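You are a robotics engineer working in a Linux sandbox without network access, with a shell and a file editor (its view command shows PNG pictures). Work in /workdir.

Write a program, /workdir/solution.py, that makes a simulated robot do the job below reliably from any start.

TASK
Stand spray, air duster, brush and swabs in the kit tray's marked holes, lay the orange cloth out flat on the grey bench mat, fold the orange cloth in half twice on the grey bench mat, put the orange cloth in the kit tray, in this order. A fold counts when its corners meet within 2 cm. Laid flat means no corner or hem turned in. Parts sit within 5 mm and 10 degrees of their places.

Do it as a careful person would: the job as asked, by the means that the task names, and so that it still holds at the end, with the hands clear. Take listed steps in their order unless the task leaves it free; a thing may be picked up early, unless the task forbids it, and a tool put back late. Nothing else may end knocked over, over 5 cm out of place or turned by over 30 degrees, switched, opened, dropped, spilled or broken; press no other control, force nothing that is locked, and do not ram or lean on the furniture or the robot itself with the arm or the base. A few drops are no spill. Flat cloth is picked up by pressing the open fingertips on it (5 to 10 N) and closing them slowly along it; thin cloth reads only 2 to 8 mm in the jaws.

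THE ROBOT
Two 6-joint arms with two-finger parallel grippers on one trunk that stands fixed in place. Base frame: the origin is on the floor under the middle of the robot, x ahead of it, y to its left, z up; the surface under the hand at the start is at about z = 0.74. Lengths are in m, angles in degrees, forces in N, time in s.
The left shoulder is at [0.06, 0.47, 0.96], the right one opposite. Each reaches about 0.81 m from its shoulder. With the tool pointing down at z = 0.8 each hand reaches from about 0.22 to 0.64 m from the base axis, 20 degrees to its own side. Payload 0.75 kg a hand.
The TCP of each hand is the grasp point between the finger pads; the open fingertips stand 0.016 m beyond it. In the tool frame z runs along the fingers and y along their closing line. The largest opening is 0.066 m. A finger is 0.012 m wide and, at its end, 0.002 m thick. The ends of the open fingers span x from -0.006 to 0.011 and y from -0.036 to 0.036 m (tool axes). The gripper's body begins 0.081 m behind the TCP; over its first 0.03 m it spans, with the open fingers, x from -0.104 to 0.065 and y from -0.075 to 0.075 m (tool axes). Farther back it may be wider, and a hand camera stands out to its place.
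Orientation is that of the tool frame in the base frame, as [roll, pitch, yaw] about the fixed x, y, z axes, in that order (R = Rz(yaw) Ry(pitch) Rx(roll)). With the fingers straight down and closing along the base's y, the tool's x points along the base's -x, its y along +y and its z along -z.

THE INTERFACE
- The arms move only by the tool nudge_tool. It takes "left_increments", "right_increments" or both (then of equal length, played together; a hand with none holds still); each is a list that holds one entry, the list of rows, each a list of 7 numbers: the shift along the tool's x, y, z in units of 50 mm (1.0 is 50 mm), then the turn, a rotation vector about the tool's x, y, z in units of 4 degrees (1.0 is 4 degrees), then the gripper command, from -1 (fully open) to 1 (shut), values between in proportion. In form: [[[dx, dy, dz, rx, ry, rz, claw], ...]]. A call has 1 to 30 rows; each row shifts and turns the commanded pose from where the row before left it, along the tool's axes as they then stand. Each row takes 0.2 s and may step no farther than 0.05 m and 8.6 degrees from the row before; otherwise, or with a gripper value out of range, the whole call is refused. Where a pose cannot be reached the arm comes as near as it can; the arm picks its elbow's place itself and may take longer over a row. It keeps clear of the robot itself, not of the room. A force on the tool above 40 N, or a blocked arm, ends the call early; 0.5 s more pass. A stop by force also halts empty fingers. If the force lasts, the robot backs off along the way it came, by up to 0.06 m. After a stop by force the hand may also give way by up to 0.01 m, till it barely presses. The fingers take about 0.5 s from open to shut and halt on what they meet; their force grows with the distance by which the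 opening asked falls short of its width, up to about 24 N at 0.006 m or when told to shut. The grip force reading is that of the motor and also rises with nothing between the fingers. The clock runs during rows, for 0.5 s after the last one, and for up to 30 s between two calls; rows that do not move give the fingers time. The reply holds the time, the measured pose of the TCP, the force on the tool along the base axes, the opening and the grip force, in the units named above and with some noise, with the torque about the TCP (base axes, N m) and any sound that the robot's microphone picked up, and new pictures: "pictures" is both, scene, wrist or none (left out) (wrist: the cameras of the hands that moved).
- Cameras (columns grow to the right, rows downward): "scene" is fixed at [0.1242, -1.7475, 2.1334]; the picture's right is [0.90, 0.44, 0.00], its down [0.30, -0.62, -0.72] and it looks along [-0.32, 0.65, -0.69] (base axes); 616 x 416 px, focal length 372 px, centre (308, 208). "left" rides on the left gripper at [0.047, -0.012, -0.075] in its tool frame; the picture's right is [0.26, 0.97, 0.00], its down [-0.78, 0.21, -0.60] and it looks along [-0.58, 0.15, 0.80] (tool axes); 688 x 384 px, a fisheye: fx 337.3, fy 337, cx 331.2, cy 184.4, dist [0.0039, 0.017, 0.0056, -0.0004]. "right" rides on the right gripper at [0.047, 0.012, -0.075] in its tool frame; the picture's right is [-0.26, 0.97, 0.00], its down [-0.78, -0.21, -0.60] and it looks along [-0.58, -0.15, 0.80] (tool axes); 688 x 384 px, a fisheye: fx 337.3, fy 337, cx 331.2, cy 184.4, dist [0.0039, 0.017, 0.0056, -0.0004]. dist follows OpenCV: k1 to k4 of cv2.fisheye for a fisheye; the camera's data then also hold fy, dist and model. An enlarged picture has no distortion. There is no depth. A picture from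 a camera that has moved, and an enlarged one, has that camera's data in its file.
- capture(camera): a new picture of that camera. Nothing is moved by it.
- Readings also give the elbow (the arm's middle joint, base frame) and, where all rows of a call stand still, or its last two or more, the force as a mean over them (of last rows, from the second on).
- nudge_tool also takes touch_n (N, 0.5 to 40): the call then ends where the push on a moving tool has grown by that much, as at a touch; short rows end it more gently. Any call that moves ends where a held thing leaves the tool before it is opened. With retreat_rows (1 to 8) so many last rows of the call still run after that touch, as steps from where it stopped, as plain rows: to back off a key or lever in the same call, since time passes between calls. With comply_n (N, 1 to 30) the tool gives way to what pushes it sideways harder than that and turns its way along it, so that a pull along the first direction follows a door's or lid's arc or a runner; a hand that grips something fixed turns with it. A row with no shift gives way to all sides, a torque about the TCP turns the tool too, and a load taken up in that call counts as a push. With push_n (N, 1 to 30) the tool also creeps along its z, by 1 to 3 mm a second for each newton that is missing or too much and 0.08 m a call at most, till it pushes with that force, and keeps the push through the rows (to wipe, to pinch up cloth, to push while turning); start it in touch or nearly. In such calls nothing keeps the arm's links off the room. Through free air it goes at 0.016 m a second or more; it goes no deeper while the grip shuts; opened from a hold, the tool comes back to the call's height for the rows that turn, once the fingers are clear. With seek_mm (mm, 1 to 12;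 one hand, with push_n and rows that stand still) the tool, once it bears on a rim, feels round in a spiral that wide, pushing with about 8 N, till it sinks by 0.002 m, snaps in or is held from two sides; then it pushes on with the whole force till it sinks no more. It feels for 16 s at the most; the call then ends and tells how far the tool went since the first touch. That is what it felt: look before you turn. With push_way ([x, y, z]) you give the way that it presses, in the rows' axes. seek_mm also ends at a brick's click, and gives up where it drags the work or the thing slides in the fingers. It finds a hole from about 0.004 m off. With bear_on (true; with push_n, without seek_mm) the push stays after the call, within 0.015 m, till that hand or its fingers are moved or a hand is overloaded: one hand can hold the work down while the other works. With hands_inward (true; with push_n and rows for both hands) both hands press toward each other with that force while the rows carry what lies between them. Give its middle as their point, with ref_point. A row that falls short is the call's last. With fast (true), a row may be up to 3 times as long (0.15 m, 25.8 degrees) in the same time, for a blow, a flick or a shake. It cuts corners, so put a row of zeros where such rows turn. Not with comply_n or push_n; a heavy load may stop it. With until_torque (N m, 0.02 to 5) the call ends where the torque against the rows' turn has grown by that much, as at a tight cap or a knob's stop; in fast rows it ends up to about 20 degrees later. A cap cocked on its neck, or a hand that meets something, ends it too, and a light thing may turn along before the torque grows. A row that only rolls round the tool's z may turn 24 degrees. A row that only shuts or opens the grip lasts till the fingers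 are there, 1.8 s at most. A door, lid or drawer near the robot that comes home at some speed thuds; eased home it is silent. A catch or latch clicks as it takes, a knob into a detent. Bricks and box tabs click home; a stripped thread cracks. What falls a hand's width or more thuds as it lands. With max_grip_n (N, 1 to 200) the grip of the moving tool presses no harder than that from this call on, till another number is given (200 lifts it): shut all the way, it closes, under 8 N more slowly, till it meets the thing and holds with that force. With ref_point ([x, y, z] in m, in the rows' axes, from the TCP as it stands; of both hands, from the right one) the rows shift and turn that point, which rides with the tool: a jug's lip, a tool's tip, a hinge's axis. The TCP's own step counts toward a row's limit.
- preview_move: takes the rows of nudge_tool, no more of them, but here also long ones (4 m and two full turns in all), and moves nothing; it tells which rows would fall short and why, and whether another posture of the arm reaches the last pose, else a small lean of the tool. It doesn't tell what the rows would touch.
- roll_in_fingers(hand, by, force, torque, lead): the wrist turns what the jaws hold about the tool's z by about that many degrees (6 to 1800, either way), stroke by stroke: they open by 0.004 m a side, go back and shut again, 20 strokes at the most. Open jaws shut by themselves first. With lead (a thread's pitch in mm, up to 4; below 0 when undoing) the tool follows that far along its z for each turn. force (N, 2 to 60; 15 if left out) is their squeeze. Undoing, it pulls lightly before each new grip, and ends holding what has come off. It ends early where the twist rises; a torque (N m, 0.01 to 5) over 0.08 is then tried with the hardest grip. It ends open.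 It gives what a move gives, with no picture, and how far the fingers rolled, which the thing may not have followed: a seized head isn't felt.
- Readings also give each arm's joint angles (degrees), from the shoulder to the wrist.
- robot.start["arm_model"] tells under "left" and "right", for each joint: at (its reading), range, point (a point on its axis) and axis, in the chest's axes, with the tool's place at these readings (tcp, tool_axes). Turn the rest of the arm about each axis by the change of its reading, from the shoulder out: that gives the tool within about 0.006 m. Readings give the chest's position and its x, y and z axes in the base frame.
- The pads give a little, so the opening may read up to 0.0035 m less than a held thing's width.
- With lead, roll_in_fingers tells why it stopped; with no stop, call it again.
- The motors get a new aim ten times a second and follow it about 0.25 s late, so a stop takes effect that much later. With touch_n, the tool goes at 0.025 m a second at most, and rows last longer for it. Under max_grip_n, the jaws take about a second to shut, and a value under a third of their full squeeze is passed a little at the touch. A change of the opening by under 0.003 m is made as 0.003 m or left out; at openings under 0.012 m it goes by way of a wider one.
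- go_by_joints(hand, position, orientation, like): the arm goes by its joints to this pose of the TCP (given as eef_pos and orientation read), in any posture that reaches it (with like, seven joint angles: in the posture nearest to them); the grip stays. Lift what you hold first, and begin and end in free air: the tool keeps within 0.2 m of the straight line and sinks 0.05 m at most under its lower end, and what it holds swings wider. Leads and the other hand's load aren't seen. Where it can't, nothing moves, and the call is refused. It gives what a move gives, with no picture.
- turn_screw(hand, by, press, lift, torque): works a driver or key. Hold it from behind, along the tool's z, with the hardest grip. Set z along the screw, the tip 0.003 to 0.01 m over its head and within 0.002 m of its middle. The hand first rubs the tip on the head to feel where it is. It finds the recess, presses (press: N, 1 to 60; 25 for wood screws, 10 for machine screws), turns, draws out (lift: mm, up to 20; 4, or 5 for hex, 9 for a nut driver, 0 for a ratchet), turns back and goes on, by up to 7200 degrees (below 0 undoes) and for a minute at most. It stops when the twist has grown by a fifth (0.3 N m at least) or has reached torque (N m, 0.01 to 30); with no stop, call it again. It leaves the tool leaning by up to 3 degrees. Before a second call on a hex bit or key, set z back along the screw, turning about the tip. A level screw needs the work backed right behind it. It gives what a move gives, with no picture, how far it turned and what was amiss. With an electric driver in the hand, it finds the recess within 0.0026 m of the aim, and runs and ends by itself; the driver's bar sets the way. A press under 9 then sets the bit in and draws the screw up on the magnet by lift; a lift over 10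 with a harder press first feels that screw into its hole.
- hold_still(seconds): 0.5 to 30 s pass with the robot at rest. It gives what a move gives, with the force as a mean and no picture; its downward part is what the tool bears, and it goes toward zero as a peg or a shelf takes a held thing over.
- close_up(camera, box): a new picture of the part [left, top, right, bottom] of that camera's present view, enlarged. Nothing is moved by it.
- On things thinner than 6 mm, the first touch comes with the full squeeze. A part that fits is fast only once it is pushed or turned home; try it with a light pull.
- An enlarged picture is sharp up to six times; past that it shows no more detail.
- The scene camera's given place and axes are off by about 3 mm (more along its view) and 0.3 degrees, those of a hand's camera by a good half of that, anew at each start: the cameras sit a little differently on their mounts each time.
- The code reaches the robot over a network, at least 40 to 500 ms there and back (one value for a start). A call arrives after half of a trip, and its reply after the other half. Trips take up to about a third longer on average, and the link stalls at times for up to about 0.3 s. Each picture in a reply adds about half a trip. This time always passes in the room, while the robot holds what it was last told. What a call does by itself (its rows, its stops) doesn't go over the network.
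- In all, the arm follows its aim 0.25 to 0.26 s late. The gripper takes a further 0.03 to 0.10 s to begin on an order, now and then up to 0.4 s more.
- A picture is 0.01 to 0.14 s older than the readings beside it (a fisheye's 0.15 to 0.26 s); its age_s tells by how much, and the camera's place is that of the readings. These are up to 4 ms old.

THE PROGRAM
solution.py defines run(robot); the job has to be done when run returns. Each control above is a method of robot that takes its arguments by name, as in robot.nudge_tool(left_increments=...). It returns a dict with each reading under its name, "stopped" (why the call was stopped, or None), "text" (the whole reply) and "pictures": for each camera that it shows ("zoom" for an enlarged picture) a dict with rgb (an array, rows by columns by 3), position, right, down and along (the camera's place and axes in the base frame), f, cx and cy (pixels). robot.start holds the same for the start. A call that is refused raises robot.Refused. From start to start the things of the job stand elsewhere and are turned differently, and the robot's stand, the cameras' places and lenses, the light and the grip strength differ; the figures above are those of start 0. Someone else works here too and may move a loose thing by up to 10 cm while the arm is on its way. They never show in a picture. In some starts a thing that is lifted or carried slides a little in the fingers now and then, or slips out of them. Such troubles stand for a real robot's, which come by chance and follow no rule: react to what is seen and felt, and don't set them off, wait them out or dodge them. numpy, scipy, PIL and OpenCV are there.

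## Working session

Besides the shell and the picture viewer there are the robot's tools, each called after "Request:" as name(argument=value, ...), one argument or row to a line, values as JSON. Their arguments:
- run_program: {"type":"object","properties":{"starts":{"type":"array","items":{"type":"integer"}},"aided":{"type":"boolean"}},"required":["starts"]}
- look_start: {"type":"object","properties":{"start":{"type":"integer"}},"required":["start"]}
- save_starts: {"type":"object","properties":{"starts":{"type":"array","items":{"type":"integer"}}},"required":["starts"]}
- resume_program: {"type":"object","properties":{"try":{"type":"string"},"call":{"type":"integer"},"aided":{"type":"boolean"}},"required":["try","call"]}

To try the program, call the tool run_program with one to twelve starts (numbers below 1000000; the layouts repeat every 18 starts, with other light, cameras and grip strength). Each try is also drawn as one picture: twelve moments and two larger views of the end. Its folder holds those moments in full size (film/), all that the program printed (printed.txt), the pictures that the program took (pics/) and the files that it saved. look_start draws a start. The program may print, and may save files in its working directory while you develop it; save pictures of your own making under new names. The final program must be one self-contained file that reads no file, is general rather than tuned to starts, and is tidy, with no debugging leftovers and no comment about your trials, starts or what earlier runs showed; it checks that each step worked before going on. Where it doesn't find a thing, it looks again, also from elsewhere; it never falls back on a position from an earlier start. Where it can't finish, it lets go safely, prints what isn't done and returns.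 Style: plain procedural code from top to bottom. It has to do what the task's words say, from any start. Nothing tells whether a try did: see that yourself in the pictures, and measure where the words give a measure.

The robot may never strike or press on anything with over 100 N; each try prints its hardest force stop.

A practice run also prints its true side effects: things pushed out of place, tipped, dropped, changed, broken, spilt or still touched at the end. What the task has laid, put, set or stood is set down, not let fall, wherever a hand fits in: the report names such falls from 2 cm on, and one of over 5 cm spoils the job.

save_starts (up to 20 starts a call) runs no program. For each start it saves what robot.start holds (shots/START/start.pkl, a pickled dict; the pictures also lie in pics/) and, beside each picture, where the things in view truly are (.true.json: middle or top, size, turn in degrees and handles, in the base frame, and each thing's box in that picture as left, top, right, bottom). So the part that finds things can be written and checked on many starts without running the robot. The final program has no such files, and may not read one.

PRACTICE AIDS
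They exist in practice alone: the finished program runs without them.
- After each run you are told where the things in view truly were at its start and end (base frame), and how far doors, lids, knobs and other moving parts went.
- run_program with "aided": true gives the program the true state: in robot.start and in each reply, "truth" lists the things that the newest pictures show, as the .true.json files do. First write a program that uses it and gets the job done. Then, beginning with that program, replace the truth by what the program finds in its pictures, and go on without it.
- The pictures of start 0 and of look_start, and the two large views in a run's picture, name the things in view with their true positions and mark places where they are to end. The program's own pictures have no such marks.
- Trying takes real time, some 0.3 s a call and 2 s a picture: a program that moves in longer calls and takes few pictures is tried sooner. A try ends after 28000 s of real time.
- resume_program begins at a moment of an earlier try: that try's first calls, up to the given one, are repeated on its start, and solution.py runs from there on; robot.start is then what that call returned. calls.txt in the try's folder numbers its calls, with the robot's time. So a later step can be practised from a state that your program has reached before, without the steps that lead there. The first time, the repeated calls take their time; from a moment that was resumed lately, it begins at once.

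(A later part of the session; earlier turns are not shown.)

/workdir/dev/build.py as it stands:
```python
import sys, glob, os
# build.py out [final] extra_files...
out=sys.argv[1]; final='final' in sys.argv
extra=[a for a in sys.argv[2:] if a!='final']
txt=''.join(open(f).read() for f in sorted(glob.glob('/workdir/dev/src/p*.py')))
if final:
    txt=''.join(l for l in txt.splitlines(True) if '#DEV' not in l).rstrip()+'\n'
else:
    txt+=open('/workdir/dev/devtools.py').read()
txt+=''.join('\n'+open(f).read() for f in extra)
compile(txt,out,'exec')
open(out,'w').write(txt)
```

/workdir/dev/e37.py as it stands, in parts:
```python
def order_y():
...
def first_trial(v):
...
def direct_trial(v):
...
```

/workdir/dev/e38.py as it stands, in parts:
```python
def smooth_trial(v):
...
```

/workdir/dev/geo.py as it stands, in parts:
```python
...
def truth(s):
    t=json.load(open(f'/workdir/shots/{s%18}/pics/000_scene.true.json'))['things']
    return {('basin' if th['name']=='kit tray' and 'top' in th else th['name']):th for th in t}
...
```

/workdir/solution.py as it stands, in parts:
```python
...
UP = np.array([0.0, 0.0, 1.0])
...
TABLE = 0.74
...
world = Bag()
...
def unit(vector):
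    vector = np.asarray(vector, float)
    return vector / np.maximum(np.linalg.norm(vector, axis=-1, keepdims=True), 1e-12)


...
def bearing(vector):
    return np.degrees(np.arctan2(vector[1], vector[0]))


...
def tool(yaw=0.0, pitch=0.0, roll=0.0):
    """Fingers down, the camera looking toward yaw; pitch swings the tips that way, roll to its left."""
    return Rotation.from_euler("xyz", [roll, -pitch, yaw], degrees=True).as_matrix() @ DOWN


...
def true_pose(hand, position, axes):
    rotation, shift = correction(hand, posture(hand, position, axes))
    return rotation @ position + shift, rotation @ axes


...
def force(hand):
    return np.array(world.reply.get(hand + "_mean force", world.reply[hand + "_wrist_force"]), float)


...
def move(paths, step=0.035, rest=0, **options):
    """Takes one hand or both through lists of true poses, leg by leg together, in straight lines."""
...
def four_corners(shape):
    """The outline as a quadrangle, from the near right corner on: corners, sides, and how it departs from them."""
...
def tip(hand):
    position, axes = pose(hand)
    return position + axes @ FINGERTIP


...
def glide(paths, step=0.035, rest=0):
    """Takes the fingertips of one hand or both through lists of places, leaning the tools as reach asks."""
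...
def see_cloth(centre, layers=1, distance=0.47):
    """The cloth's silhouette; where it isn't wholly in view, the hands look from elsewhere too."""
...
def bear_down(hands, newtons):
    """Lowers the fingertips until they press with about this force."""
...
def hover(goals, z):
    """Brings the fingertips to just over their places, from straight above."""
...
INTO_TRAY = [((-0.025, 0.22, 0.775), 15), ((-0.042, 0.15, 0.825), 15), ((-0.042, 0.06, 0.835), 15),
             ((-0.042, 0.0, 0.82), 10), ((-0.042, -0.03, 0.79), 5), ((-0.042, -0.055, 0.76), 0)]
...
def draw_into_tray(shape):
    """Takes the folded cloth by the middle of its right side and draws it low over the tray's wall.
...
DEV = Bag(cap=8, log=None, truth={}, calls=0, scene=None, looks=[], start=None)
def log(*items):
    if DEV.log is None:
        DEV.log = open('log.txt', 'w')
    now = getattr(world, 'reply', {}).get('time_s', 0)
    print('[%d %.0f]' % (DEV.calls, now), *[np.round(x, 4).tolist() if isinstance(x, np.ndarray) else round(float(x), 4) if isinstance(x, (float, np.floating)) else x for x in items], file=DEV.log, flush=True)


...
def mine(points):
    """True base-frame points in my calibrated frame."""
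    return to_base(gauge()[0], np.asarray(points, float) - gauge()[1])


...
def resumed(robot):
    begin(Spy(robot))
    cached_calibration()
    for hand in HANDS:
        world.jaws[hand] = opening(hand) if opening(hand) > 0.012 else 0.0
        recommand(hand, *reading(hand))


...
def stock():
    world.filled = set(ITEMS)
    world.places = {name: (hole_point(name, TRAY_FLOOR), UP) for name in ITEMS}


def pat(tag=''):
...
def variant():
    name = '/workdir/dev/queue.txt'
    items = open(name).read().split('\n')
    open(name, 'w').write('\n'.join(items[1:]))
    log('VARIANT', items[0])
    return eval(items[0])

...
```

```bash
cd /workdir && sed -n 18,120p dev/src/p70_cloth.py && cat dev/src/p60_outline.py
```

```text
        ways = [pinches(hand, shape, end, ends[0] - ends[1])[:10] for hand, end in zip(HANDS, ends)]
        for grips in sorted(product(*ways), key=lambda pair: pair[0].cost + pair[1].cost):
            across = grips[0].point - grips[1].point
            swing = (270 - bearing(across)) % 360 - 180
            if (all(abs(grip.yaw + swing + 45 * SIDE[hand]) < 135 for hand, grip in zip(HANDS, grips))
                    and hands_gap(*(tip_pose(grip.point, grip.axes) for grip in grips)) > 0.03):
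                outward = np.cross(across, UP) @ (shape.middle - grips[0].point) < 0
                span = min(norm(first - second) for first in grips[0].tips for second in grips[1].tips)
                plans.append(Bag(grips=dict(zip(HANDS, grips)), swing=swing, outward=outward,
                                 half=(span + hem.length - norm(ends[0] - ends[1])) / 2 + 0.005,
                                 loss=0.5 * (grips[0].cost + grips[1].cost) + 0.0001 * abs(swing) + 0.012 * outward))
                break
    return min(plans, key=lambda plan: plan.loss, default=None)


def lift_and_lay(plan):
    """Hangs the cloth from both hands and draws it out over the mat, with the held hem leading."""
    pinch({hand: (grip.point, grip.axes) for hand, grip in plan.grips.items()})
    glide({hand: [(at_height(grip.point, ABOVE_ALL), grip.axes)] for hand, grip in plan.grips.items()}, 0.03)
    holds = {hand: tool(grip.yaw + plan.swing) for hand, grip in plan.grips.items()}
    frame, half = (0.0, work_centre()[1], 0.0), plan.half
    aside = frame[1] - half - SHOULDER["right"][1]
    if plan.outward:
        far = min(0.61, SHOULDER["right"][0] + np.sqrt(0.68 ** 2 - aside ** 2))
        hang = [(0.40, 0.99, half - 0.01, 0), (0.25, 1.05, half, 0)]
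        lay = [(0.29, 1.02, half, 0), (0.34, 0.97, half, 0), (far - 0.1, 0.83, half, 15), (far, 0.762, half, 25)]
    else:
        far = min(0.66, SHOULDER["right"][0] + np.sqrt(0.715 ** 2 - aside ** 2))
        near = max(0.28, world.mat[0] - MAT_HALF[0] + 0.065)
        hang = [(0.45, 1.0, half - 0.01, 0), (far, 1.05, half, 30)]
        lay = [(far - 0.06, 1.015, half, 25), (near + 0.12, 0.84, half, 0), (near + 0.045, 0.785, half, -20),
               (near, 0.762, half, -25)]
    carry_cloth(frame, hang, holds, rest=2)
    film((0.48, frame[1], 0.9), tag="hang")  #DEV
    carry_cloth(frame, lay, holds)
    unpinch(HANDS, 0.03)
    return to_base(frame, [(lay[-1][0], side * half, TABLE) for side in (1, -1)])


def plan_stroke(shape):
    """The longest way to draw the open cloth along by the corners of its near or its far hem, or None."""
    form = four_corners(shape)
    if shape.cover < 0.83 or form.sides.min() < 0.25 or abs(form.turned) > 15:
        return None
    along = unit(form.corners[1:3].sum(0) - form.corners[::3].sum(0))
    for length, (way, ends) in product((0.08, 0.065, 0.05, 0.035), ((1, [2, 1]), (-1, [3, 0]))):
        corners, plan = form.corners[ends], {}
        for hand, corner in zip(HANDS, corners):
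            outward = np.cross(UP, along) * SIDE[hand]
            near = level_grid(corner[:2] - 0.05, corner[:2] + 0.05, TABLE, CELL).reshape(-1, 3)
            start = near[np.argmin(norm(near - corner + 0.018 * (way * along + outward)) + (depth_in(shape, near) < 0.015))]
            end = corners.mean(0) + length * way * along + (CLOTH / 2 + 0.004) * outward + start - corner
            for pitch, yaw in product(way * np.array([10, 20, 30]), SIDE[hand] * np.array([0, -30, -60])):
                axes = tool(yaw, pitch)
                if hand not in plan and feasible(hand, [tip_pose(point, axes) for point in np.linspace(start, end, 3)], 0.02):
                    plan[hand] = start, end, axes
        if (len(plan) == 2 and norm(corners[0] - corners[1]) > 0.275 and form.bends[ends].min() > 50
                and (abs(to_frame(world.mat, [end for _, end, _ in plan.values()])[:, :2]) < np.subtract(MAT_HALF, 0.035)).all()):
            return plan
    return None


def stroke_out(plan):
    """Slides the cloth along under the fingertips, which pulls out ripples and unrolls what is tucked under behind."""
    stroke(plan, 0.014)
    glide({hand: [(tip(hand) + 0.05 * UP, axes)] for hand, (_, _, axes) in plan.items()}, 0.02)


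def fetch(shape):
    """Draws the cloth toward the middle of the free mat with one hand."""
    shift = work_centre() - shape.middle
    for point in sorted(shape.outline[::12], key=lambda point: -point @ shift):
        end = np.clip(point + shift, (0.3, work_centre()[1] - 0.12, 0), (0.58, work_centre()[1] + 0.2, 1))
        for hand in sorted(HANDS, key=lambda hand: norm(end - SHOULDER[hand])):
            for grip in pinches(hand, shape, point, np.zeros(3))[:1] if norm((end - SHOULDER[hand])[:2]) < 0.68 else ():
                log("fetch", hand, grip.point, end)  #DEV
                park(OTHER[hand])
                pinch({hand: (grip.point, grip.axes)})
                high = ABOVE_ALL if room(np.linspace(grip.point, end, 12) + 0.04 * UP).min() < 0.06 else TABLE + 0.04
                glide({hand: [(at_height(grip.point, high), grip.axes), (at_height(end, high), grip.axes),
                              (at_height(end, TABLE + 0.018), grip.axes)]}, 0.025)
                unpinch([hand])
                return
    raise Failed("no hand can get at the orange cloth")


def on_mat(shape):
    return (abs(to_frame(world.mat, shape.outline)[:, :2]) < MAT_HALF).all() and room(shape.outline + 0.01 * UP).min() > 0


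def lies_flat(shape, slack):
    """Whether the cloth lies square to the robot as a full square, with no corner or hem turned in."""
    form = four_corners(shape)
    return (on_mat(shape) and abs(form.turned) < 20
            and shape.cover > 0.95 - 2 * slack and form.bends.min() > 61 - 500 * slack and form.dent < 0.012 + slack
            and form.sides.min() > CLOTH - 0.013 - slack and form.diagonals.min() > np.sqrt(2) * CLOTH - 0.014 - slack)


def lay_anew(shape, tried):
    """Lifts the cloth by its likeliest hem and lays it, or else fetches it nearer. Returns where the held hem lies."""
    hems = likely_hems(shape)
    # A stretch that was held last time, or missed, without the cloth coming open is less likely a hem.
    for hem in hems:
# ---------------------------------------------------------------- seeing the cloth

CLOTH = 0.315
CELL = 0.002
OVERVIEW = (40, 0, 630, 60)


def silhouette(views, z):
    """The cloth's outline at a height, anticlockwise and a cell apart, with how far inside it each cell is; or None."""
    reach = np.add(MAT_HALF, 0.1)
    grid = level_grid(world.mat[:2] - reach, world.mat[:2] + reach, z, CELL)
    votes, seen = cloth_votes(views, grid)
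    mask = cv2.morphologyEx((votes > 0.7).astype(np.uint8), cv2.MORPH_OPEN, np.ones((3, 3)))
    contours = cv2.findContours(mask, cv2.RETR_EXTERNAL, cv2.CHAIN_APPROX_NONE)[0]
    contour = max(contours, key=cv2.contourArea, default=None)
    if contour is None or cv2.contourArea(contour) * CELL ** 2 < 0.002:
        return None
    mask = cv2.drawContours(np.zeros_like(mask), [contour], -1, 1, -1)
    points = gaussian_filter1d(grid[contour[:, 0, 1], contour[:, 0, 0]], 0.8, axis=0, mode="wrap")
    if np.cross(points, np.roll(points, -1, 0))[:, 2].sum() < 0:
        points = points[::-1]
    lengths = np.cumsum(norm(points - np.roll(points, 1, 0)))
    outline = np.column_stack([np.interp(np.arange(0, lengths[-1], CELL), lengths, part, period=lengths[-1])
                               for part in (*points.T[:2], np.full(len(points), TABLE))])
    return Bag(outline=outline, origin=grid[0, 0], depth=cv2.distanceTransform(mask, cv2.DIST_L2, 5) * CELL,
               middle=at_height(grid[mask > 0].mean(0), TABLE), cover=mask.sum() * (CELL / CLOTH) ** 2,
               whole=seen[cv2.dilate(mask, np.ones((7, 7))) > 0].all(), z=z)


def depth_in(shape, points):
    return sample(shape.depth, (points - shape.origin)[..., 1::-1] / CELL)


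def bends(shape, arm):
    """By how many degrees the outline turns left at each point, between stretches of this length."""
    ahead, behind = (np.roll(shape.outline, -way * round(arm / CELL), 0) - shape.outline for way in (1, -1))
    return np.degrees(np.arctan2(np.cross(ahead, behind)[:, 2], -(ahead * behind).sum(1)))


def squareness(shape):
    """How much each point of the outline is like a corner of the cloth lying flat, from 0 to 1."""
    return np.exp(-sum(((bends(shape, arm) - angle) / 30) ** 2 for arm, angle in ((0.014, 80), (0.04, 87))))


def likely_hems(shape):
    """Stretches of the outline that may be hems, the likeliest first: their two ends and their length."""
    bend, square, count = bends(shape, 0.018), squareness(shape), len(shape.outline)
    tips = np.flatnonzero((bend > 40) & (bend == maximum_filter1d(bend, 21, mode="wrap")))
    stretches = [(first, last, 0.0) for first, last in permutations(tips, 2)]
    stretches += [(tip - back, tip - back + 100, 0.03) for tip in tips for back in (0, 100)]
    hems = []
    for first, last, doubt in stretches:
        ends = np.array([first, last]) % count
        chord, arc = norm(np.subtract(*shape.outline[ends])), (last - first) % count * CELL
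        if 0.1 < chord < CLOTH + 0.03 and arc < CLOTH + 0.07:
            score = chord - 0.7 * (arc - chord) - 3 * max(chord - CLOTH - 0.008, 0) + 0.03 * square[ends].sum() - doubt
            hems.append(Bag(score=score, ends=shape.outline[ends], length=min(arc + 0.015, CLOTH)))
    return sorted(hems, key=lambda hem: -hem.score)


def four_corners(shape):
    """The outline as a quadrangle, from the near right corner on: corners, sides, and how it departs from them."""
    angle = (cv2.minAreaRect(shape.outline[:, :2].astype(np.float32))[2] + 45) % 90 - 45
    indices = [np.argmax(shape.outline @ heading(angle + way)) for way in (225, 315, 45, 135)]
    corners = shape.outline[indices]
    sides = np.roll(corners, -1, 0) - corners
    bulges = [np.cross(np.roll(shape.outline, -first, 0)[:(last - first) % len(shape.outline) + 1] - corner, unit(side))[:, 2]
              for first, last, corner, side in zip(indices, np.roll(indices, -1), corners, sides)]
    return Bag(corners=corners, turned=angle, sides=norm(sides), diagonals=norm(corners[:2] - corners[2:]),
               bends=maximum_filter1d(bends(shape, 0.016), 5, mode="wrap")[indices],
               dent=-min(map(min, bulges)), bulge=max(map(max, bulges)))
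```

```bash
cd /workdir; cat dev/src/p10_base.py dev/src/p20_move.py
```

```text
"""Stands four cleaning things in the kit tray, spreads the cloth, folds it twice and stows it.

The arms' readings are first calibrated against the mat's edges and the tray's holes; all
places below are in that corrected base frame.
"""
from itertools import combinations, permutations, product
from types import SimpleNamespace as Bag

import cv2
import numpy as np
from scipy.ndimage import gaussian_filter1d, maximum_filter1d
from scipy.optimize import least_squares
from scipy.spatial.transform import Rotation

# ---------------------------------------------------------------- dimensions (m)

HANDS = ("left", "right")
SIDE = {"left": 1, "right": -1}
OTHER = {"left": "right", "right": "left"}
SHOULDER = {hand: np.array([0.06, 0.47 * SIDE[hand], 0.96]) for hand in HANDS}
UPPER_ARM, FOREARM, HAND_LENGTH = 0.3059, 0.300, 0.1997
JOINT_RANGE = np.array([(-175, 175), (-182, -8.8), (-9, 166), (-175, 175), (-105, 126), (-175, 175)])
TIP = 0.016
OPEN = 0.066
UP = np.array([0.0, 0.0, 1.0])
DOWN = np.diag([-1.0, 1.0, -1.0])

TABLE = 0.74
MAT_HALF = (0.3411, 0.3718)
TRAY_HALF = (0.155, 0.111)
RACK_TOP = TABLE + 0.0344
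RACK_X = (0.072, 0.1517)
RACK_HALF_WIDTH = 0.1075
TRAY_FLOOR = TABLE + 0.004
BASIN_X, BASIN_HALF = -0.04, (0.11, 0.106)
HOLE_X = 0.1163
HOLES = {"spray": (0.0787, 0.0161), "air duster": (0.0228, 0.0196),
         "brush": (-0.0314, 0.0095), "swabs": (-0.0795, 0.0130)}
PLATFORM_FRONT, PLATFORM_Z = 0.185, (0.79, 0.848)

# Each item is a cylinder with a coloured band and a cap; its colour goes up to "dyed", and it is
# gripped at "grip" over its foot.
ITEMS = {"spray": Bag(radius=0.0153, band=(0.0135, 0.0689), dyed=0.068, cap=0.009, height=0.110, grip=0.060),
         "air duster": Bag(radius=0.0188, band=(0.0055, 0.0912), dyed=0.091, cap=0.012, height=0.124, grip=0.074),
         "brush": Bag(radius=0.0088, band=(0.0005, 0.0649), dyed=0.064, cap=0.009, height=0.097, grip=0.059),
         "swabs": Bag(radius=0.0122, band=(0.007, 0.0649), dyed=0.086, cap=0.013, height=0.086, grip=0.062)}

# Colours: direction in the plane of blueness and greenness, how narrow it is, and the least strength.
COLOURS = {"spray": (-1, 2.5, 0.15), "air duster": (200, 4.0, 0.15), "brush": (88, 2.0, 0.33),
           "swabs": (287, 2.0, 0.11), "cloth": (177, 2.2, 0.22)}
# Close to, an item also mirrors the cloth, so its colour is taken less narrowly.
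HELD_COLOURS = {"spray": (-1, 1.2, 0.15), "air duster": (200, 4.0, 0.15), "brush": (98, 0.7, 0.33),
                "swabs": (275, 0.7, 0.14)}

# Spread of an arm's reading errors: six joint zeros, the shift and lean of its foot, and the
# shift and turn of its camera on the mount.
ERROR_SPREAD = np.r_[np.radians([0.8, 0.8, 0.8, 3, 3, 3]), [0.012] * 3, [0.006] * 2,
                     [0.0018] * 3, [0.003] * 3]
JOINT_PLAY = np.radians(0.07)

world = Bag()


class Failed(Exception):
    """A step of the job can't be done."""


class Missed(Failed):
    """One go at a step came to nothing; after a new look it can be tried again."""


# ---------------------------------------------------------------- geometry

def unit(vector):
    vector = np.asarray(vector, float)
    return vector / np.maximum(np.linalg.norm(vector, axis=-1, keepdims=True), 1e-12)


def norm(vector):
    return np.linalg.norm(vector, axis=-1)


def turn(rotation_vector):
    return cv2.Rodrigues(np.array(rotation_vector, float))[0]


def turn_between(first, second):
    """Rotation vector, in base axes, that takes one orientation to the other."""
    return Rotation.from_matrix(second @ first.T).as_rotvec()


def tilt_to(axis):
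    """The least rotation that takes the vertical to an axis."""
    return turn(unit(np.cross(UP, axis)) * np.arccos(np.clip(axis[2], -1, 1)))


def heading(degrees):
    return np.array([np.cos(np.radians(degrees)), np.sin(np.radians(degrees)), 0.0])


def bearing(vector):
    return np.degrees(np.arctan2(vector[1], vector[0]))


def at_height(point, z):
    return np.array([point[0], point[1], z])


def tool(yaw=0.0, pitch=0.0, roll=0.0):
    """Fingers down, the camera looking toward yaw; pitch swings the tips that way, roll to its left."""
    return Rotation.from_euler("xyz", [roll, -pitch, yaw], degrees=True).as_matrix() @ DOWN


def tool_angles(hand, axes):
    """Yaw, pitch and roll of the tool, the yaw within the range of the hand's wrist."""
    roll, pitch, yaw = Rotation.from_matrix(axes @ DOWN).as_euler("xyz", degrees=True)
    middle = -45 * SIDE[hand]
    return np.array([(yaw - middle + 180) % 360 - 180 + middle, -pitch, roll])


def between(hand, first, second, shares):
    """Poses on the straight way from one pose to another."""
    start, end = tool_angles(hand, first[1]), tool_angles(hand, second[1])
    return [(first[0] + share * (second[0] - first[0]), tool(*(start + share * (end - start)))) for share in shares]


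def to_base(frame, points):
    """Points given in a frame (x, y, turn about the vertical), in base coordinates."""
    return np.asarray(points, float) @ turn(UP * frame[2]).T + [frame[0], frame[1], 0]


def to_frame(frame, points):
    return (np.asarray(points, float) - [frame[0], frame[1], 0]) @ turn(UP * frame[2])


# ---------------------------------------------------------------- the arms' kinematics

def posture(hand, position, axes):
    """Joint angles, joint axes and points on them that bring the tool to a pose, elbow up."""
    shoulder = SHOULDER[hand]
    wrist = position - HAND_LENGTH * axes[:, 2]
    span = wrist - shoulder
    reach = norm(span)
    out = unit(at_height(span, 0))
    across = np.array([-out[1], out[0], 0])
    bend = (UPPER_ARM ** 2 + reach ** 2 - FOREARM ** 2) / (2 * UPPER_ARM * reach)
    rise = np.arctan2(span[2], span @ out) + np.arccos(np.clip(bend, -1, 1))
    elbow = shoulder + UPPER_ARM * (np.cos(rise) * out + np.sin(rise) * UP)
    forearm = unit(wrist - elbow)
    hinge = unit(np.cross(forearm, axes[:, 2]))
    angles = np.degrees([
        np.arctan2(out[1], out[0]), -rise, rise - np.arctan2(forearm[2], forearm @ out),
        np.arctan2(np.cross(across, hinge) @ forearm, across @ hinge),
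        np.arccos(np.clip(forearm @ axes[:, 2], -1, 1)),
        np.arctan2(np.cross(hinge, axes[:, 1]) @ axes[:, 2], hinge @ axes[:, 1])])
    return Bag(angles=angles, reach=reach, elbow=elbow, wrist=wrist,
               axes=np.array([UP, across, across, forearm, hinge, axes[:, 2]]),
               points=np.array([shoulder, shoulder, elbow, wrist, wrist, wrist]))


def correction(hand, arm, play=0.0):
    """Rotation and shift that take what is read in a posture to where it truly is."""
    error = world.error[hand]
    rotation = turn([error[9], error[10], 0])
    shift = SHOULDER[hand] - rotation @ SHOULDER[hand] + error[6:9]
    for axis, point, angle in zip(arm.axes, arm.points, error[:6] + play):
        step = turn(axis * angle)
        shift = shift + rotation @ (point - step @ point)
        rotation = rotation @ step
    return rotation, shift


def true_pose(hand, position, axes):
    rotation, shift = correction(hand, posture(hand, position, axes))
    return rotation @ position + shift, rotation @ axes


def motor_pose(hand, position, axes):
    """The pose to ask for so that the tool truly gets to this one."""
    asked = position, axes
    for _ in range(3):
        rotation, shift = correction(hand, posture(hand, *asked))
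        asked = rotation.T @ (position - shift), rotation.T @ axes
    return asked


def ease(hand, position, axes):
    """How far a pose is from the arm's limits, in degrees of joint travel; below 0 it is out of reach."""
    arm = posture(hand, np.asarray(position, float), axes)
    if arm.reach > UPPER_ARM + FOREARM:
        return -20 - 1000 * (arm.reach - UPPER_ARM - FOREARM)
    room = np.minimum(arm.angles - JOINT_RANGE[:, 0], JOINT_RANGE[:, 1] - arm.angles)
    return min(room[1], (room[[0, 3, 4, 5]] - 6).min(), (arm.angles[2] - 20) / 2, arm.angles[4] - 15)


# ---------------------------------------------------------------- moving

def reading(hand):
    axes = Rotation.from_euler("xyz", world.reply[hand + "_orientation"], degrees=True).as_matrix()
    return np.array(world.reply[hand + "_eef_pos"], float), axes


def pose(hand):
    return true_pose(hand, *reading(hand))


def opening(hand):
    return world.reply[hand + "_width"]


def force(hand):
    return np.array(world.reply.get(hand + "_mean force", world.reply[hand + "_wrist_force"]), float)


def claw(width):
    return float(np.clip(1 - 2 * width / OPEN, -1, 1))


def send(rows, **options):
    """Plays rows of (position, axes, opening) in motor terms. Returns why it stopped, or None."""
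    for first in range(0, len(next(iter(rows.values()))), 30):
        increments = {}
        for hand, poses in rows.items():
            steps = []
            for position, axes, width in poses[first:first + 30]:
                last_position, last_axes = world.command[hand]
                shift = last_axes.T @ (position - last_position) / 0.05
                twist = Rotation.from_matrix(last_axes.T @ axes).as_rotvec(degrees=True) / 4
                steps.append([*map(float, shift), *map(float, twist), claw(width)])
                world.command[hand], world.jaws[hand] = (position, axes), width
            increments[hand + "_increments"] = [steps]
        world.reply = world.robot.nudge_tool(**increments, **options)
        stopped = world.reply["stopped"]
        if stopped or "out of reach" in world.reply["text"]:
            for hand in rows:
                world.command[hand] = reading(hand)
                if not stopped:
                    recommand(hand, *reading(hand))
            return stopped or "out of reach"
    return None


def recommand(hand, position, axes):
    """Makes the commanded pose known again by asking for a pose close by as a whole."""
    try:
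        world.reply = world.robot.go_by_joints(
            hand=hand, position=position.tolist(), like=list(world.reply[hand + "_joint angles"]),
            orientation=Rotation.from_matrix(axes).as_euler("xyz", degrees=True).tolist())
        world.command[hand] = reading(hand) if world.reply["stopped"] else (position, axes)
    except world.robot.Refused:
        world.command[hand] = reading(hand)


def move(paths, step=0.035, rest=0, **options):
    """Takes one hand or both through lists of true poses, leg by leg together, in straight lines."""
    rows = {hand: [] for hand in paths}
    last = dict(world.command)
    for leg in range(max(len(path) for path in paths.values())):
        goals = {hand: path[min(leg, len(path) - 1)] for hand, path in paths.items()}
        goals = {hand: motor_pose(hand, np.asarray(goal[0], float), goal[1]) for hand, goal in goals.items()}
        count = 1
        for hand, goal in goals.items():
            yaw, pitch, roll = abs(tool_angles(hand, goal[1]) - tool_angles(hand, last[hand][1]))
            count = max(count, int(np.ceil(norm(goal[0] - last[hand][0]) / step)),
                        int(np.ceil((np.hypot(yaw, pitch) + roll) / min(8.0, 3 + 150 * step))))
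        for hand, goal in goals.items():
            rows[hand] += [(*row, world.jaws[hand])
                           for row in between(hand, last[hand], goal, np.arange(1, count + 1) / count)]
        last.update(goals)
    return send({hand: poses + poses[-1:] * rest for hand, poses in rows.items()}, **options)


def settle(goals, within=0.001, tries=4):
    """Takes up the joints' friction until the hands are at their goals."""
    for _ in range(tries):
        rows = {}
        for hand, (position, axes) in goals.items():
            wanted, now = motor_pose(hand, np.asarray(position, float), axes), reading(hand)
            shift, twist = wanted[0] - now[0], turn_between(now[1], wanted[1])
            if norm(shift) > within or norm(twist) > 10 * within:
                shift *= min(1, 0.02 / norm(shift))
                twist *= min(1, 0.05 / max(norm(twist), 1e-9))
                position, axes = world.command[hand]
                rows[hand] = [(position + shift, turn(twist) @ axes, world.jaws[hand])]
        if not rows or send(rows):
            return


def set_jaws(widths, rows=1, rest=0, **options):
    """Opens or shuts the jaws of one hand or both over some rows."""
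    return send({hand: [(*world.command[hand], value) for value in
                        [*np.linspace(world.jaws[hand], width, rows + 1)[1:], *[width] * rest]]
                 for hand, width in widths.items()}, **options)
```

```bash
cd /workdir
cat > dev/e39.py <<'E'
def strip_pat(tag):
    c = mine(DEV.truth['orange cloth']['own_corners'])[DEV.order] * 1000
    log('STRIP', tag, 'k0', c[0].round(1), 'k1-k0', (c[1] - c[0]).round(1), 'k3', c[3].round(1), 'k2-k3', (c[2] - c[3]).round(1), 'tip', (tip('right') * 1000).round(1))


def shear_trial(v):
    shape = see_cloth((0.40, 0.08), 2, 0.42)
    order_y()
    hand, corners = 'right', four_corners(shape).corners
    along = unit(corners[:2].sum(0) - corners[2:].sum(0))
    across = np.cross(UP, along)
    axes = tool(bearing(along) + 180, v.get('pitch', -10))
    start = corners[1] - v['back'] * along - v['inset'] * across
    world.jaws[hand] = v['width']
    hover({hand: (start, axes)}, TABLE + 0.012)
    strip_pat('hover')
    for step in range(v['steps']):
        bear_down([hand], v['push'])
        strip_pat('down %.1f' % force(hand)[2])
        position, now = true_pose(hand, *world.command[hand])
        move({hand: [(position + 0.007 * along, now)]}, 0.007)
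    strip_pat('end')
    glide({hand: [(tip(hand) + 0.04 * UP, axes)]}, 0.02)
    strip_pat('lifted')
    see_cloth((0.40, 0.08), 2, 0.42)
    strip_pat('seen')


def run(robot):
    resumed(robot)
    stock()
    v = variant()
    if 'order' in v: DEV.order = v['order']
    if 'way' in v: INTO_TRAY[:] = v['way']
    if 'first' in v: first_trial(v['first'])
    if 'shear' in v: shear_trial(v['shear'])
    if 'direct' in v: direct_trial(v['direct'])
    if 'smooth' in v: smooth_trial(v['smooth'])
    if 'stow' in v: draw_into_tray(see_cloth((0.39, 0.0), 3, 0.34)); pat('end')
E
cat > dev/queue.txt <<'E'
dict(shear=dict(back=0.045, inset=0.022, width=0.014, push=3, steps=5))
dict(shear=dict(back=0.045, inset=0.04, width=0.05, push=3, steps=5))
E
python3 dev/build.py solution.py dev/e37.py dev/e38.py dev/e39.py; cat dev/cl.py; grep -h VARIANT runs/08[0-2]*/log.txt
```

```text
import sys,re
# cl.py run [regex-from] : cloth log, compact
frm=sys.argv[2] if len(sys.argv)>2 else 'ITEMS DONE'
skip=sys.argv[3] if len(sys.argv)>3 else r'\] (stroke|down|pinched|hems|STROKE) | cloth \['
on=False
for l in open('/workdir/runs/%s/log.txt'%sys.argv[1]):
    on = on or bool(re.search(frm,l))
    if not on or re.search(skip,l): continue
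    l=re.sub(r'(\d*[1-9]\d*\.\d)\d+(?=[,\]])',r'\1',re.sub(r'(0\.\d\d\d)\d+',r'\1',l.rstrip())).replace(', ',' ')
    print(l[:190])
[2 398] VARIANT dict(first=dict(lay=[(0.52, 0.895, 15), (0.39, 0.775, 28), (0.355, 0.755, 30), (0.325, 0.748, 30)]), direct=dict(way=[(0.28, 0.77, -25), (0.23, 0.81, -20), (0.16, 0.83, -15), (0.09, 0.815, -10), (0.045, 0.785, -5), (0.025, 0.765, 0)], off=[(0.005, 0.775, 0), (-0.01, 0.82, 0)]))
[2 498] VARIANT dict(order=[1,2,3,0], smooth=dict(strokes=[(0.5, 0.045, 0.025, 0.066, 0), (0.2, 0.06, 0.0, 0.03, 0.028)]), stow=1, way=[((-0.025, 0.22, 0.775), 20), ((-0.042, 0.15, 0.82), 20), ((-0.042, 0.06, 0.83), 20), ((-0.042, 0.0, 0.815), 20), ((-0.042, -0.03, 0.785), 20), ((-0.042, -0.055, 0.76), 20)])
[2 498] VARIANT dict(order=[1,2,3,0], smooth=dict(strokes=[(0.25, 0.06, 0.0, 0.045, 0.028), (0.75, 0.045, 0.025, 0.03, 0)]))
```

Request:
resume_program(
  try="080_start1",
  call=332,
  aided=true,
)

```text
start 1: the program crashed; ended at 463 s after 9 calls; force stops 0; side effects: none; picture: runs/083_start1/film.png
truly, at the start (base frame, m): screen spray bottle middle [0.314, 0.157, 0.795], turned 107.0 degrees; air duster can middle [0.245, 0.18, 0.802], turned -127.0 degrees; keyboard brush middle [0.448, 0.263, 0.788], turned -86.0 degrees; swab tube middle [0.531, 0.11, 0.783], turned 111.0 degrees; orange cloth middle [0.376, -0.032, 0.763], its own corners [[0.288, 0.024, 0.752], [0.365, -0.059, 0.742], [0.334, -0.094, 0.794], [0.448, 0.08, 0.743]], 27% lying open; grey bench mat top [0.484, -0.048, 0.74], turned -90.0 degrees; kit tray top [0.315, -0.29, 0.744], turned -90.0 degrees; kit tray middle [0.355, -0.29, 0.757], turned -90.0 degrees
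truly, at the end (base frame, m): screen spray bottle middle [0.473, -0.213, 0.799], turned 85.0 degrees; air duster can middle [0.472, -0.268, 0.806], turned -171.0 degrees; keyboard brush middle [0.472, -0.322, 0.792], turned 93.0 degrees; swab tube middle [0.472, -0.37, 0.787], turned -18.0 degrees; orange cloth middle [0.395, 0.074, 0.746], its own corners [[0.469, 0.232, 0.743], [0.468, -0.083, 0.743], [0.468, -0.084, 0.749], [0.47, 0.231, 0.748]], 51% lying open; grey bench mat top [0.484, -0.048, 0.74], turned -90.0 degrees; kit tray top [0.315, -0.29, 0.744], turned -90.0 degrees; kit tray middle [0.355, -0.29, 0.757], turned -90.0 degrees
Traceback (most recent call last):
  File "solution.py", line 2499, in run
    if 'shear' in v: shear_trial(v['shear'])
                     ~~~~~~~~~~~^^^^^^^^^^^^
  File "solution.py", line 2478, in shear_trial
    hover({hand: (start, axes)}, TABLE + 0.012)
    ~~~~~^^^^^^^^^^^^^^^^^^^^^^^^^^^^^^^^^^^^^^
  File "solution.py", line 1682, in hover
    raise Missed("the way down to the cloth is blocked")
<run_path>.Missed: the way down to the cloth is blocked
```

Request:
resume_program(
  try="080_start1",
  call=332,
  aided=true,
)

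```text
start 1: the program crashed; ended at 464 s after 10 calls; force stops 0; side effects: kit cloth is still touched; picture: runs/084_start1/film.png
truly, at the start (base frame, m): screen spray bottle middle [0.314, 0.157, 0.795], turned 107.0 degrees; air duster can middle [0.245, 0.18, 0.802], turned -127.0 degrees; keyboard brush middle [0.448, 0.263, 0.788], turned -86.0 degrees; swab tube middle [0.531, 0.11, 0.783], turned 111.0 degrees; orange cloth middle [0.376, -0.032, 0.763], its own corners [[0.288, 0.024, 0.752], [0.365, -0.059, 0.742], [0.334, -0.094, 0.794], [0.448, 0.08, 0.743]], 27% lying open; grey bench mat top [0.484, -0.048, 0.74], turned -90.0 degrees; kit tray top [0.315, -0.29, 0.744], turned -90.0 degrees; kit tray middle [0.355, -0.29, 0.757], turned -90.0 degrees
truly, at the end (base frame, m): screen spray bottle middle [0.473, -0.213, 0.799], turned 85.0 degrees; air duster can middle [0.472, -0.268, 0.806], turned -171.0 degrees; keyboard brush middle [0.472, -0.322, 0.792], turned 93.0 degrees; swab tube middle [0.472, -0.37, 0.787], turned -18.0 degrees; orange cloth middle [0.395, 0.074, 0.746], its own corners [[0.469, 0.232, 0.743], [0.468, -0.083, 0.743], [0.468, -0.084, 0.749], [0.47, 0.231, 0.748]], 51% lying open; grey bench mat top [0.484, -0.048, 0.74], turned -90.0 degrees; kit tray top [0.315, -0.29, 0.744], turned -90.0 degrees; kit tray middle [0.355, -0.29, 0.757], turned -90.0 degrees
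Traceback (most recent call last):
  File "solution.py", line 2499, in run
    if 'shear' in v: shear_trial(v['shear'])
                     ~~~~~~~~~~~^^^^^^^^^^^^
  File "solution.py", line 2478, in shear_trial
    hover({hand: (start, axes)}, TABLE + 0.012)
    ~~~~~^^^^^^^^^^^^^^^^^^^^^^^^^^^^^^^^^^^^^^
  File "solution.py", line 1682, in hover
    raise Missed("the way down to the cloth is blocked")
<run_path>.Missed: the way down to the cloth is blocked
```

```bash
cd /workdir; ls runs | tail -4; for r in $(ls runs | tail -2); do grep -E "VARIANT|STRIP|SEEN" runs/$r/log.txt; done
```

```text
081_start1
082_start1
083_start1
084_start1
[2 454] VARIANT dict(shear=dict(back=0.045, inset=0.022, width=0.014, push=3, steps=5))
[5 455] SEEN cover 0.52 mid [394, 78] sides [151, 316, 157, 314] diag [351, 350] bends [78, 78, 73, 76] dent 0 bulge 6 turn 0 
[5 455] STRIP upper-lower right [0, -1, 6] left [1, -1, 5]
[2 454] VARIANT dict(shear=dict(back=0.045, inset=0.04, width=0.05, push=3, steps=5))
[5 455] SEEN cover 0.52 mid [394, 78] sides [151, 316, 157, 314] diag [351, 350] bends [78, 78, 73, 76] dent 0 bulge 6 turn 0 
[5 455] STRIP upper-lower right [0, -1, 6] left [1, -1, 5]
```

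```bash
cd /workdir && tail -5 runs/083_start1/log.txt | cut -c1-300; sed -i "s/v.get('pitch', -10)/v.get('pitch', 10)/" dev/e39.py
cat > dev/queue.txt <<'E'
dict(shear=dict(back=0.045, inset=0.022, width=0.014, push=3, steps=5))
dict(shear=dict(back=0.045, inset=0.04, width=0.05, push=3, steps=5))
E
python3 dev/build.py solution.py dev/e37.py dev/e38.py dev/e39.py
```

```text
[5 455] SEEN cover 0.52 mid [394, 78] sides [151, 316, 157, 314] diag [351, 350] bends [78, 78, 73, 76] dent 0 bulge 6 turn 0 
[5 455]   TRUE 0.51 top 0.767 sides [315, 1, 315, 1] diag [316, 314] [[468, 236, 743], [469, -79, 743], [469, -80, 749], [469, 235, 748]] 
[5 455] STRIP upper-lower right [0, -1, 6] left [1, -1, 5]
[5 455] ORDER [1, 2, 3, 0]
[7 461] TEXT right hand out of reach, approached as far as the arm can: row 3 (row 3: joint 2 at its end (1 is at the shoulder); short by 0.013 m and 3.0 degrees)
```

Request:
resume_program(
  try="080_start1",
  call=332,
  aided=true,
)

```text
start 1: the program ran to its end; ended at 474 s after 18 calls; force stops 0; side effects: none; picture: runs/085_start1/film.png
truly, at the start (base frame, m): screen spray bottle middle [0.314, 0.157, 0.795], turned 107.0 degrees; air duster can middle [0.245, 0.18, 0.802], turned -127.0 degrees; keyboard brush middle [0.448, 0.263, 0.788], turned -86.0 degrees; swab tube middle [0.531, 0.11, 0.783], turned 111.0 degrees; orange cloth middle [0.376, -0.032, 0.763], its own corners [[0.288, 0.024, 0.752], [0.365, -0.059, 0.742], [0.334, -0.094, 0.794], [0.448, 0.08, 0.743]], 27% lying open; grey bench mat top [0.484, -0.048, 0.74], turned -90.0 degrees; kit tray top [0.315, -0.29, 0.744], turned -90.0 degrees; kit tray middle [0.355, -0.29, 0.757], turned -90.0 degrees
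truly, at the end (base frame, m): screen spray bottle middle [0.473, -0.213, 0.799], turned 85.0 degrees; air duster can middle [0.472, -0.268, 0.806], turned -171.0 degrees; keyboard brush middle [0.472, -0.322, 0.792], turned 93.0 degrees; swab tube middle [0.472, -0.37, 0.787], turned -18.0 degrees; orange cloth middle [0.394, 0.066, 0.746], its own corners [[0.47, 0.229, 0.743], [0.464, -0.089, 0.743], [0.455, -0.107, 0.743], [0.478, 0.206, 0.743]], 52% lying open; grey bench mat top [0.484, -0.048, 0.74], turned -90.0 degrees; kit tray top [0.315, -0.29, 0.744], turned -90.0 degrees; kit tray middle [0.355, -0.29, 0.757], turned -90.0 degrees
```

Request:
resume_program(
  try="080_start1",
  call=332,
  aided=true,
)

```text
start 1: the program ran to its end; ended at 474 s after 18 calls; force stops 0; side effects: none; picture: runs/086_start1/film.png
truly, at the start (base frame, m): screen spray bottle middle [0.314, 0.157, 0.795], turned 107.0 degrees; air duster can middle [0.245, 0.18, 0.802], turned -127.0 degrees; keyboard brush middle [0.448, 0.263, 0.788], turned -86.0 degrees; swab tube middle [0.531, 0.11, 0.783], turned 111.0 degrees; orange cloth middle [0.376, -0.032, 0.763], its own corners [[0.288, 0.024, 0.752], [0.365, -0.059, 0.742], [0.334, -0.094, 0.794], [0.448, 0.08, 0.743]], 27% lying open; grey bench mat top [0.484, -0.048, 0.74], turned -90.0 degrees; kit tray top [0.315, -0.29, 0.744], turned -90.0 degrees; kit tray middle [0.355, -0.29, 0.757], turned -90.0 degrees
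truly, at the end (base frame, m): screen spray bottle middle [0.473, -0.213, 0.799], turned 85.0 degrees; air duster can middle [0.472, -0.268, 0.806], turned -171.0 degrees; keyboard brush middle [0.472, -0.322, 0.792], turned 93.0 degrees; swab tube middle [0.472, -0.37, 0.787], turned -18.0 degrees; orange cloth middle [0.393, 0.06, 0.746], its own corners [[0.471, 0.218, 0.743], [0.462, -0.099, 0.743], [0.459, -0.107, 0.747], [0.475, 0.21, 0.748]], 51% lying open; grey bench mat top [0.484, -0.048, 0.74], turned -90.0 degrees; kit tray top [0.315, -0.29, 0.744], turned -90.0 degrees; kit tray middle [0.355, -0.29, 0.757], turned -90.0 degrees
```

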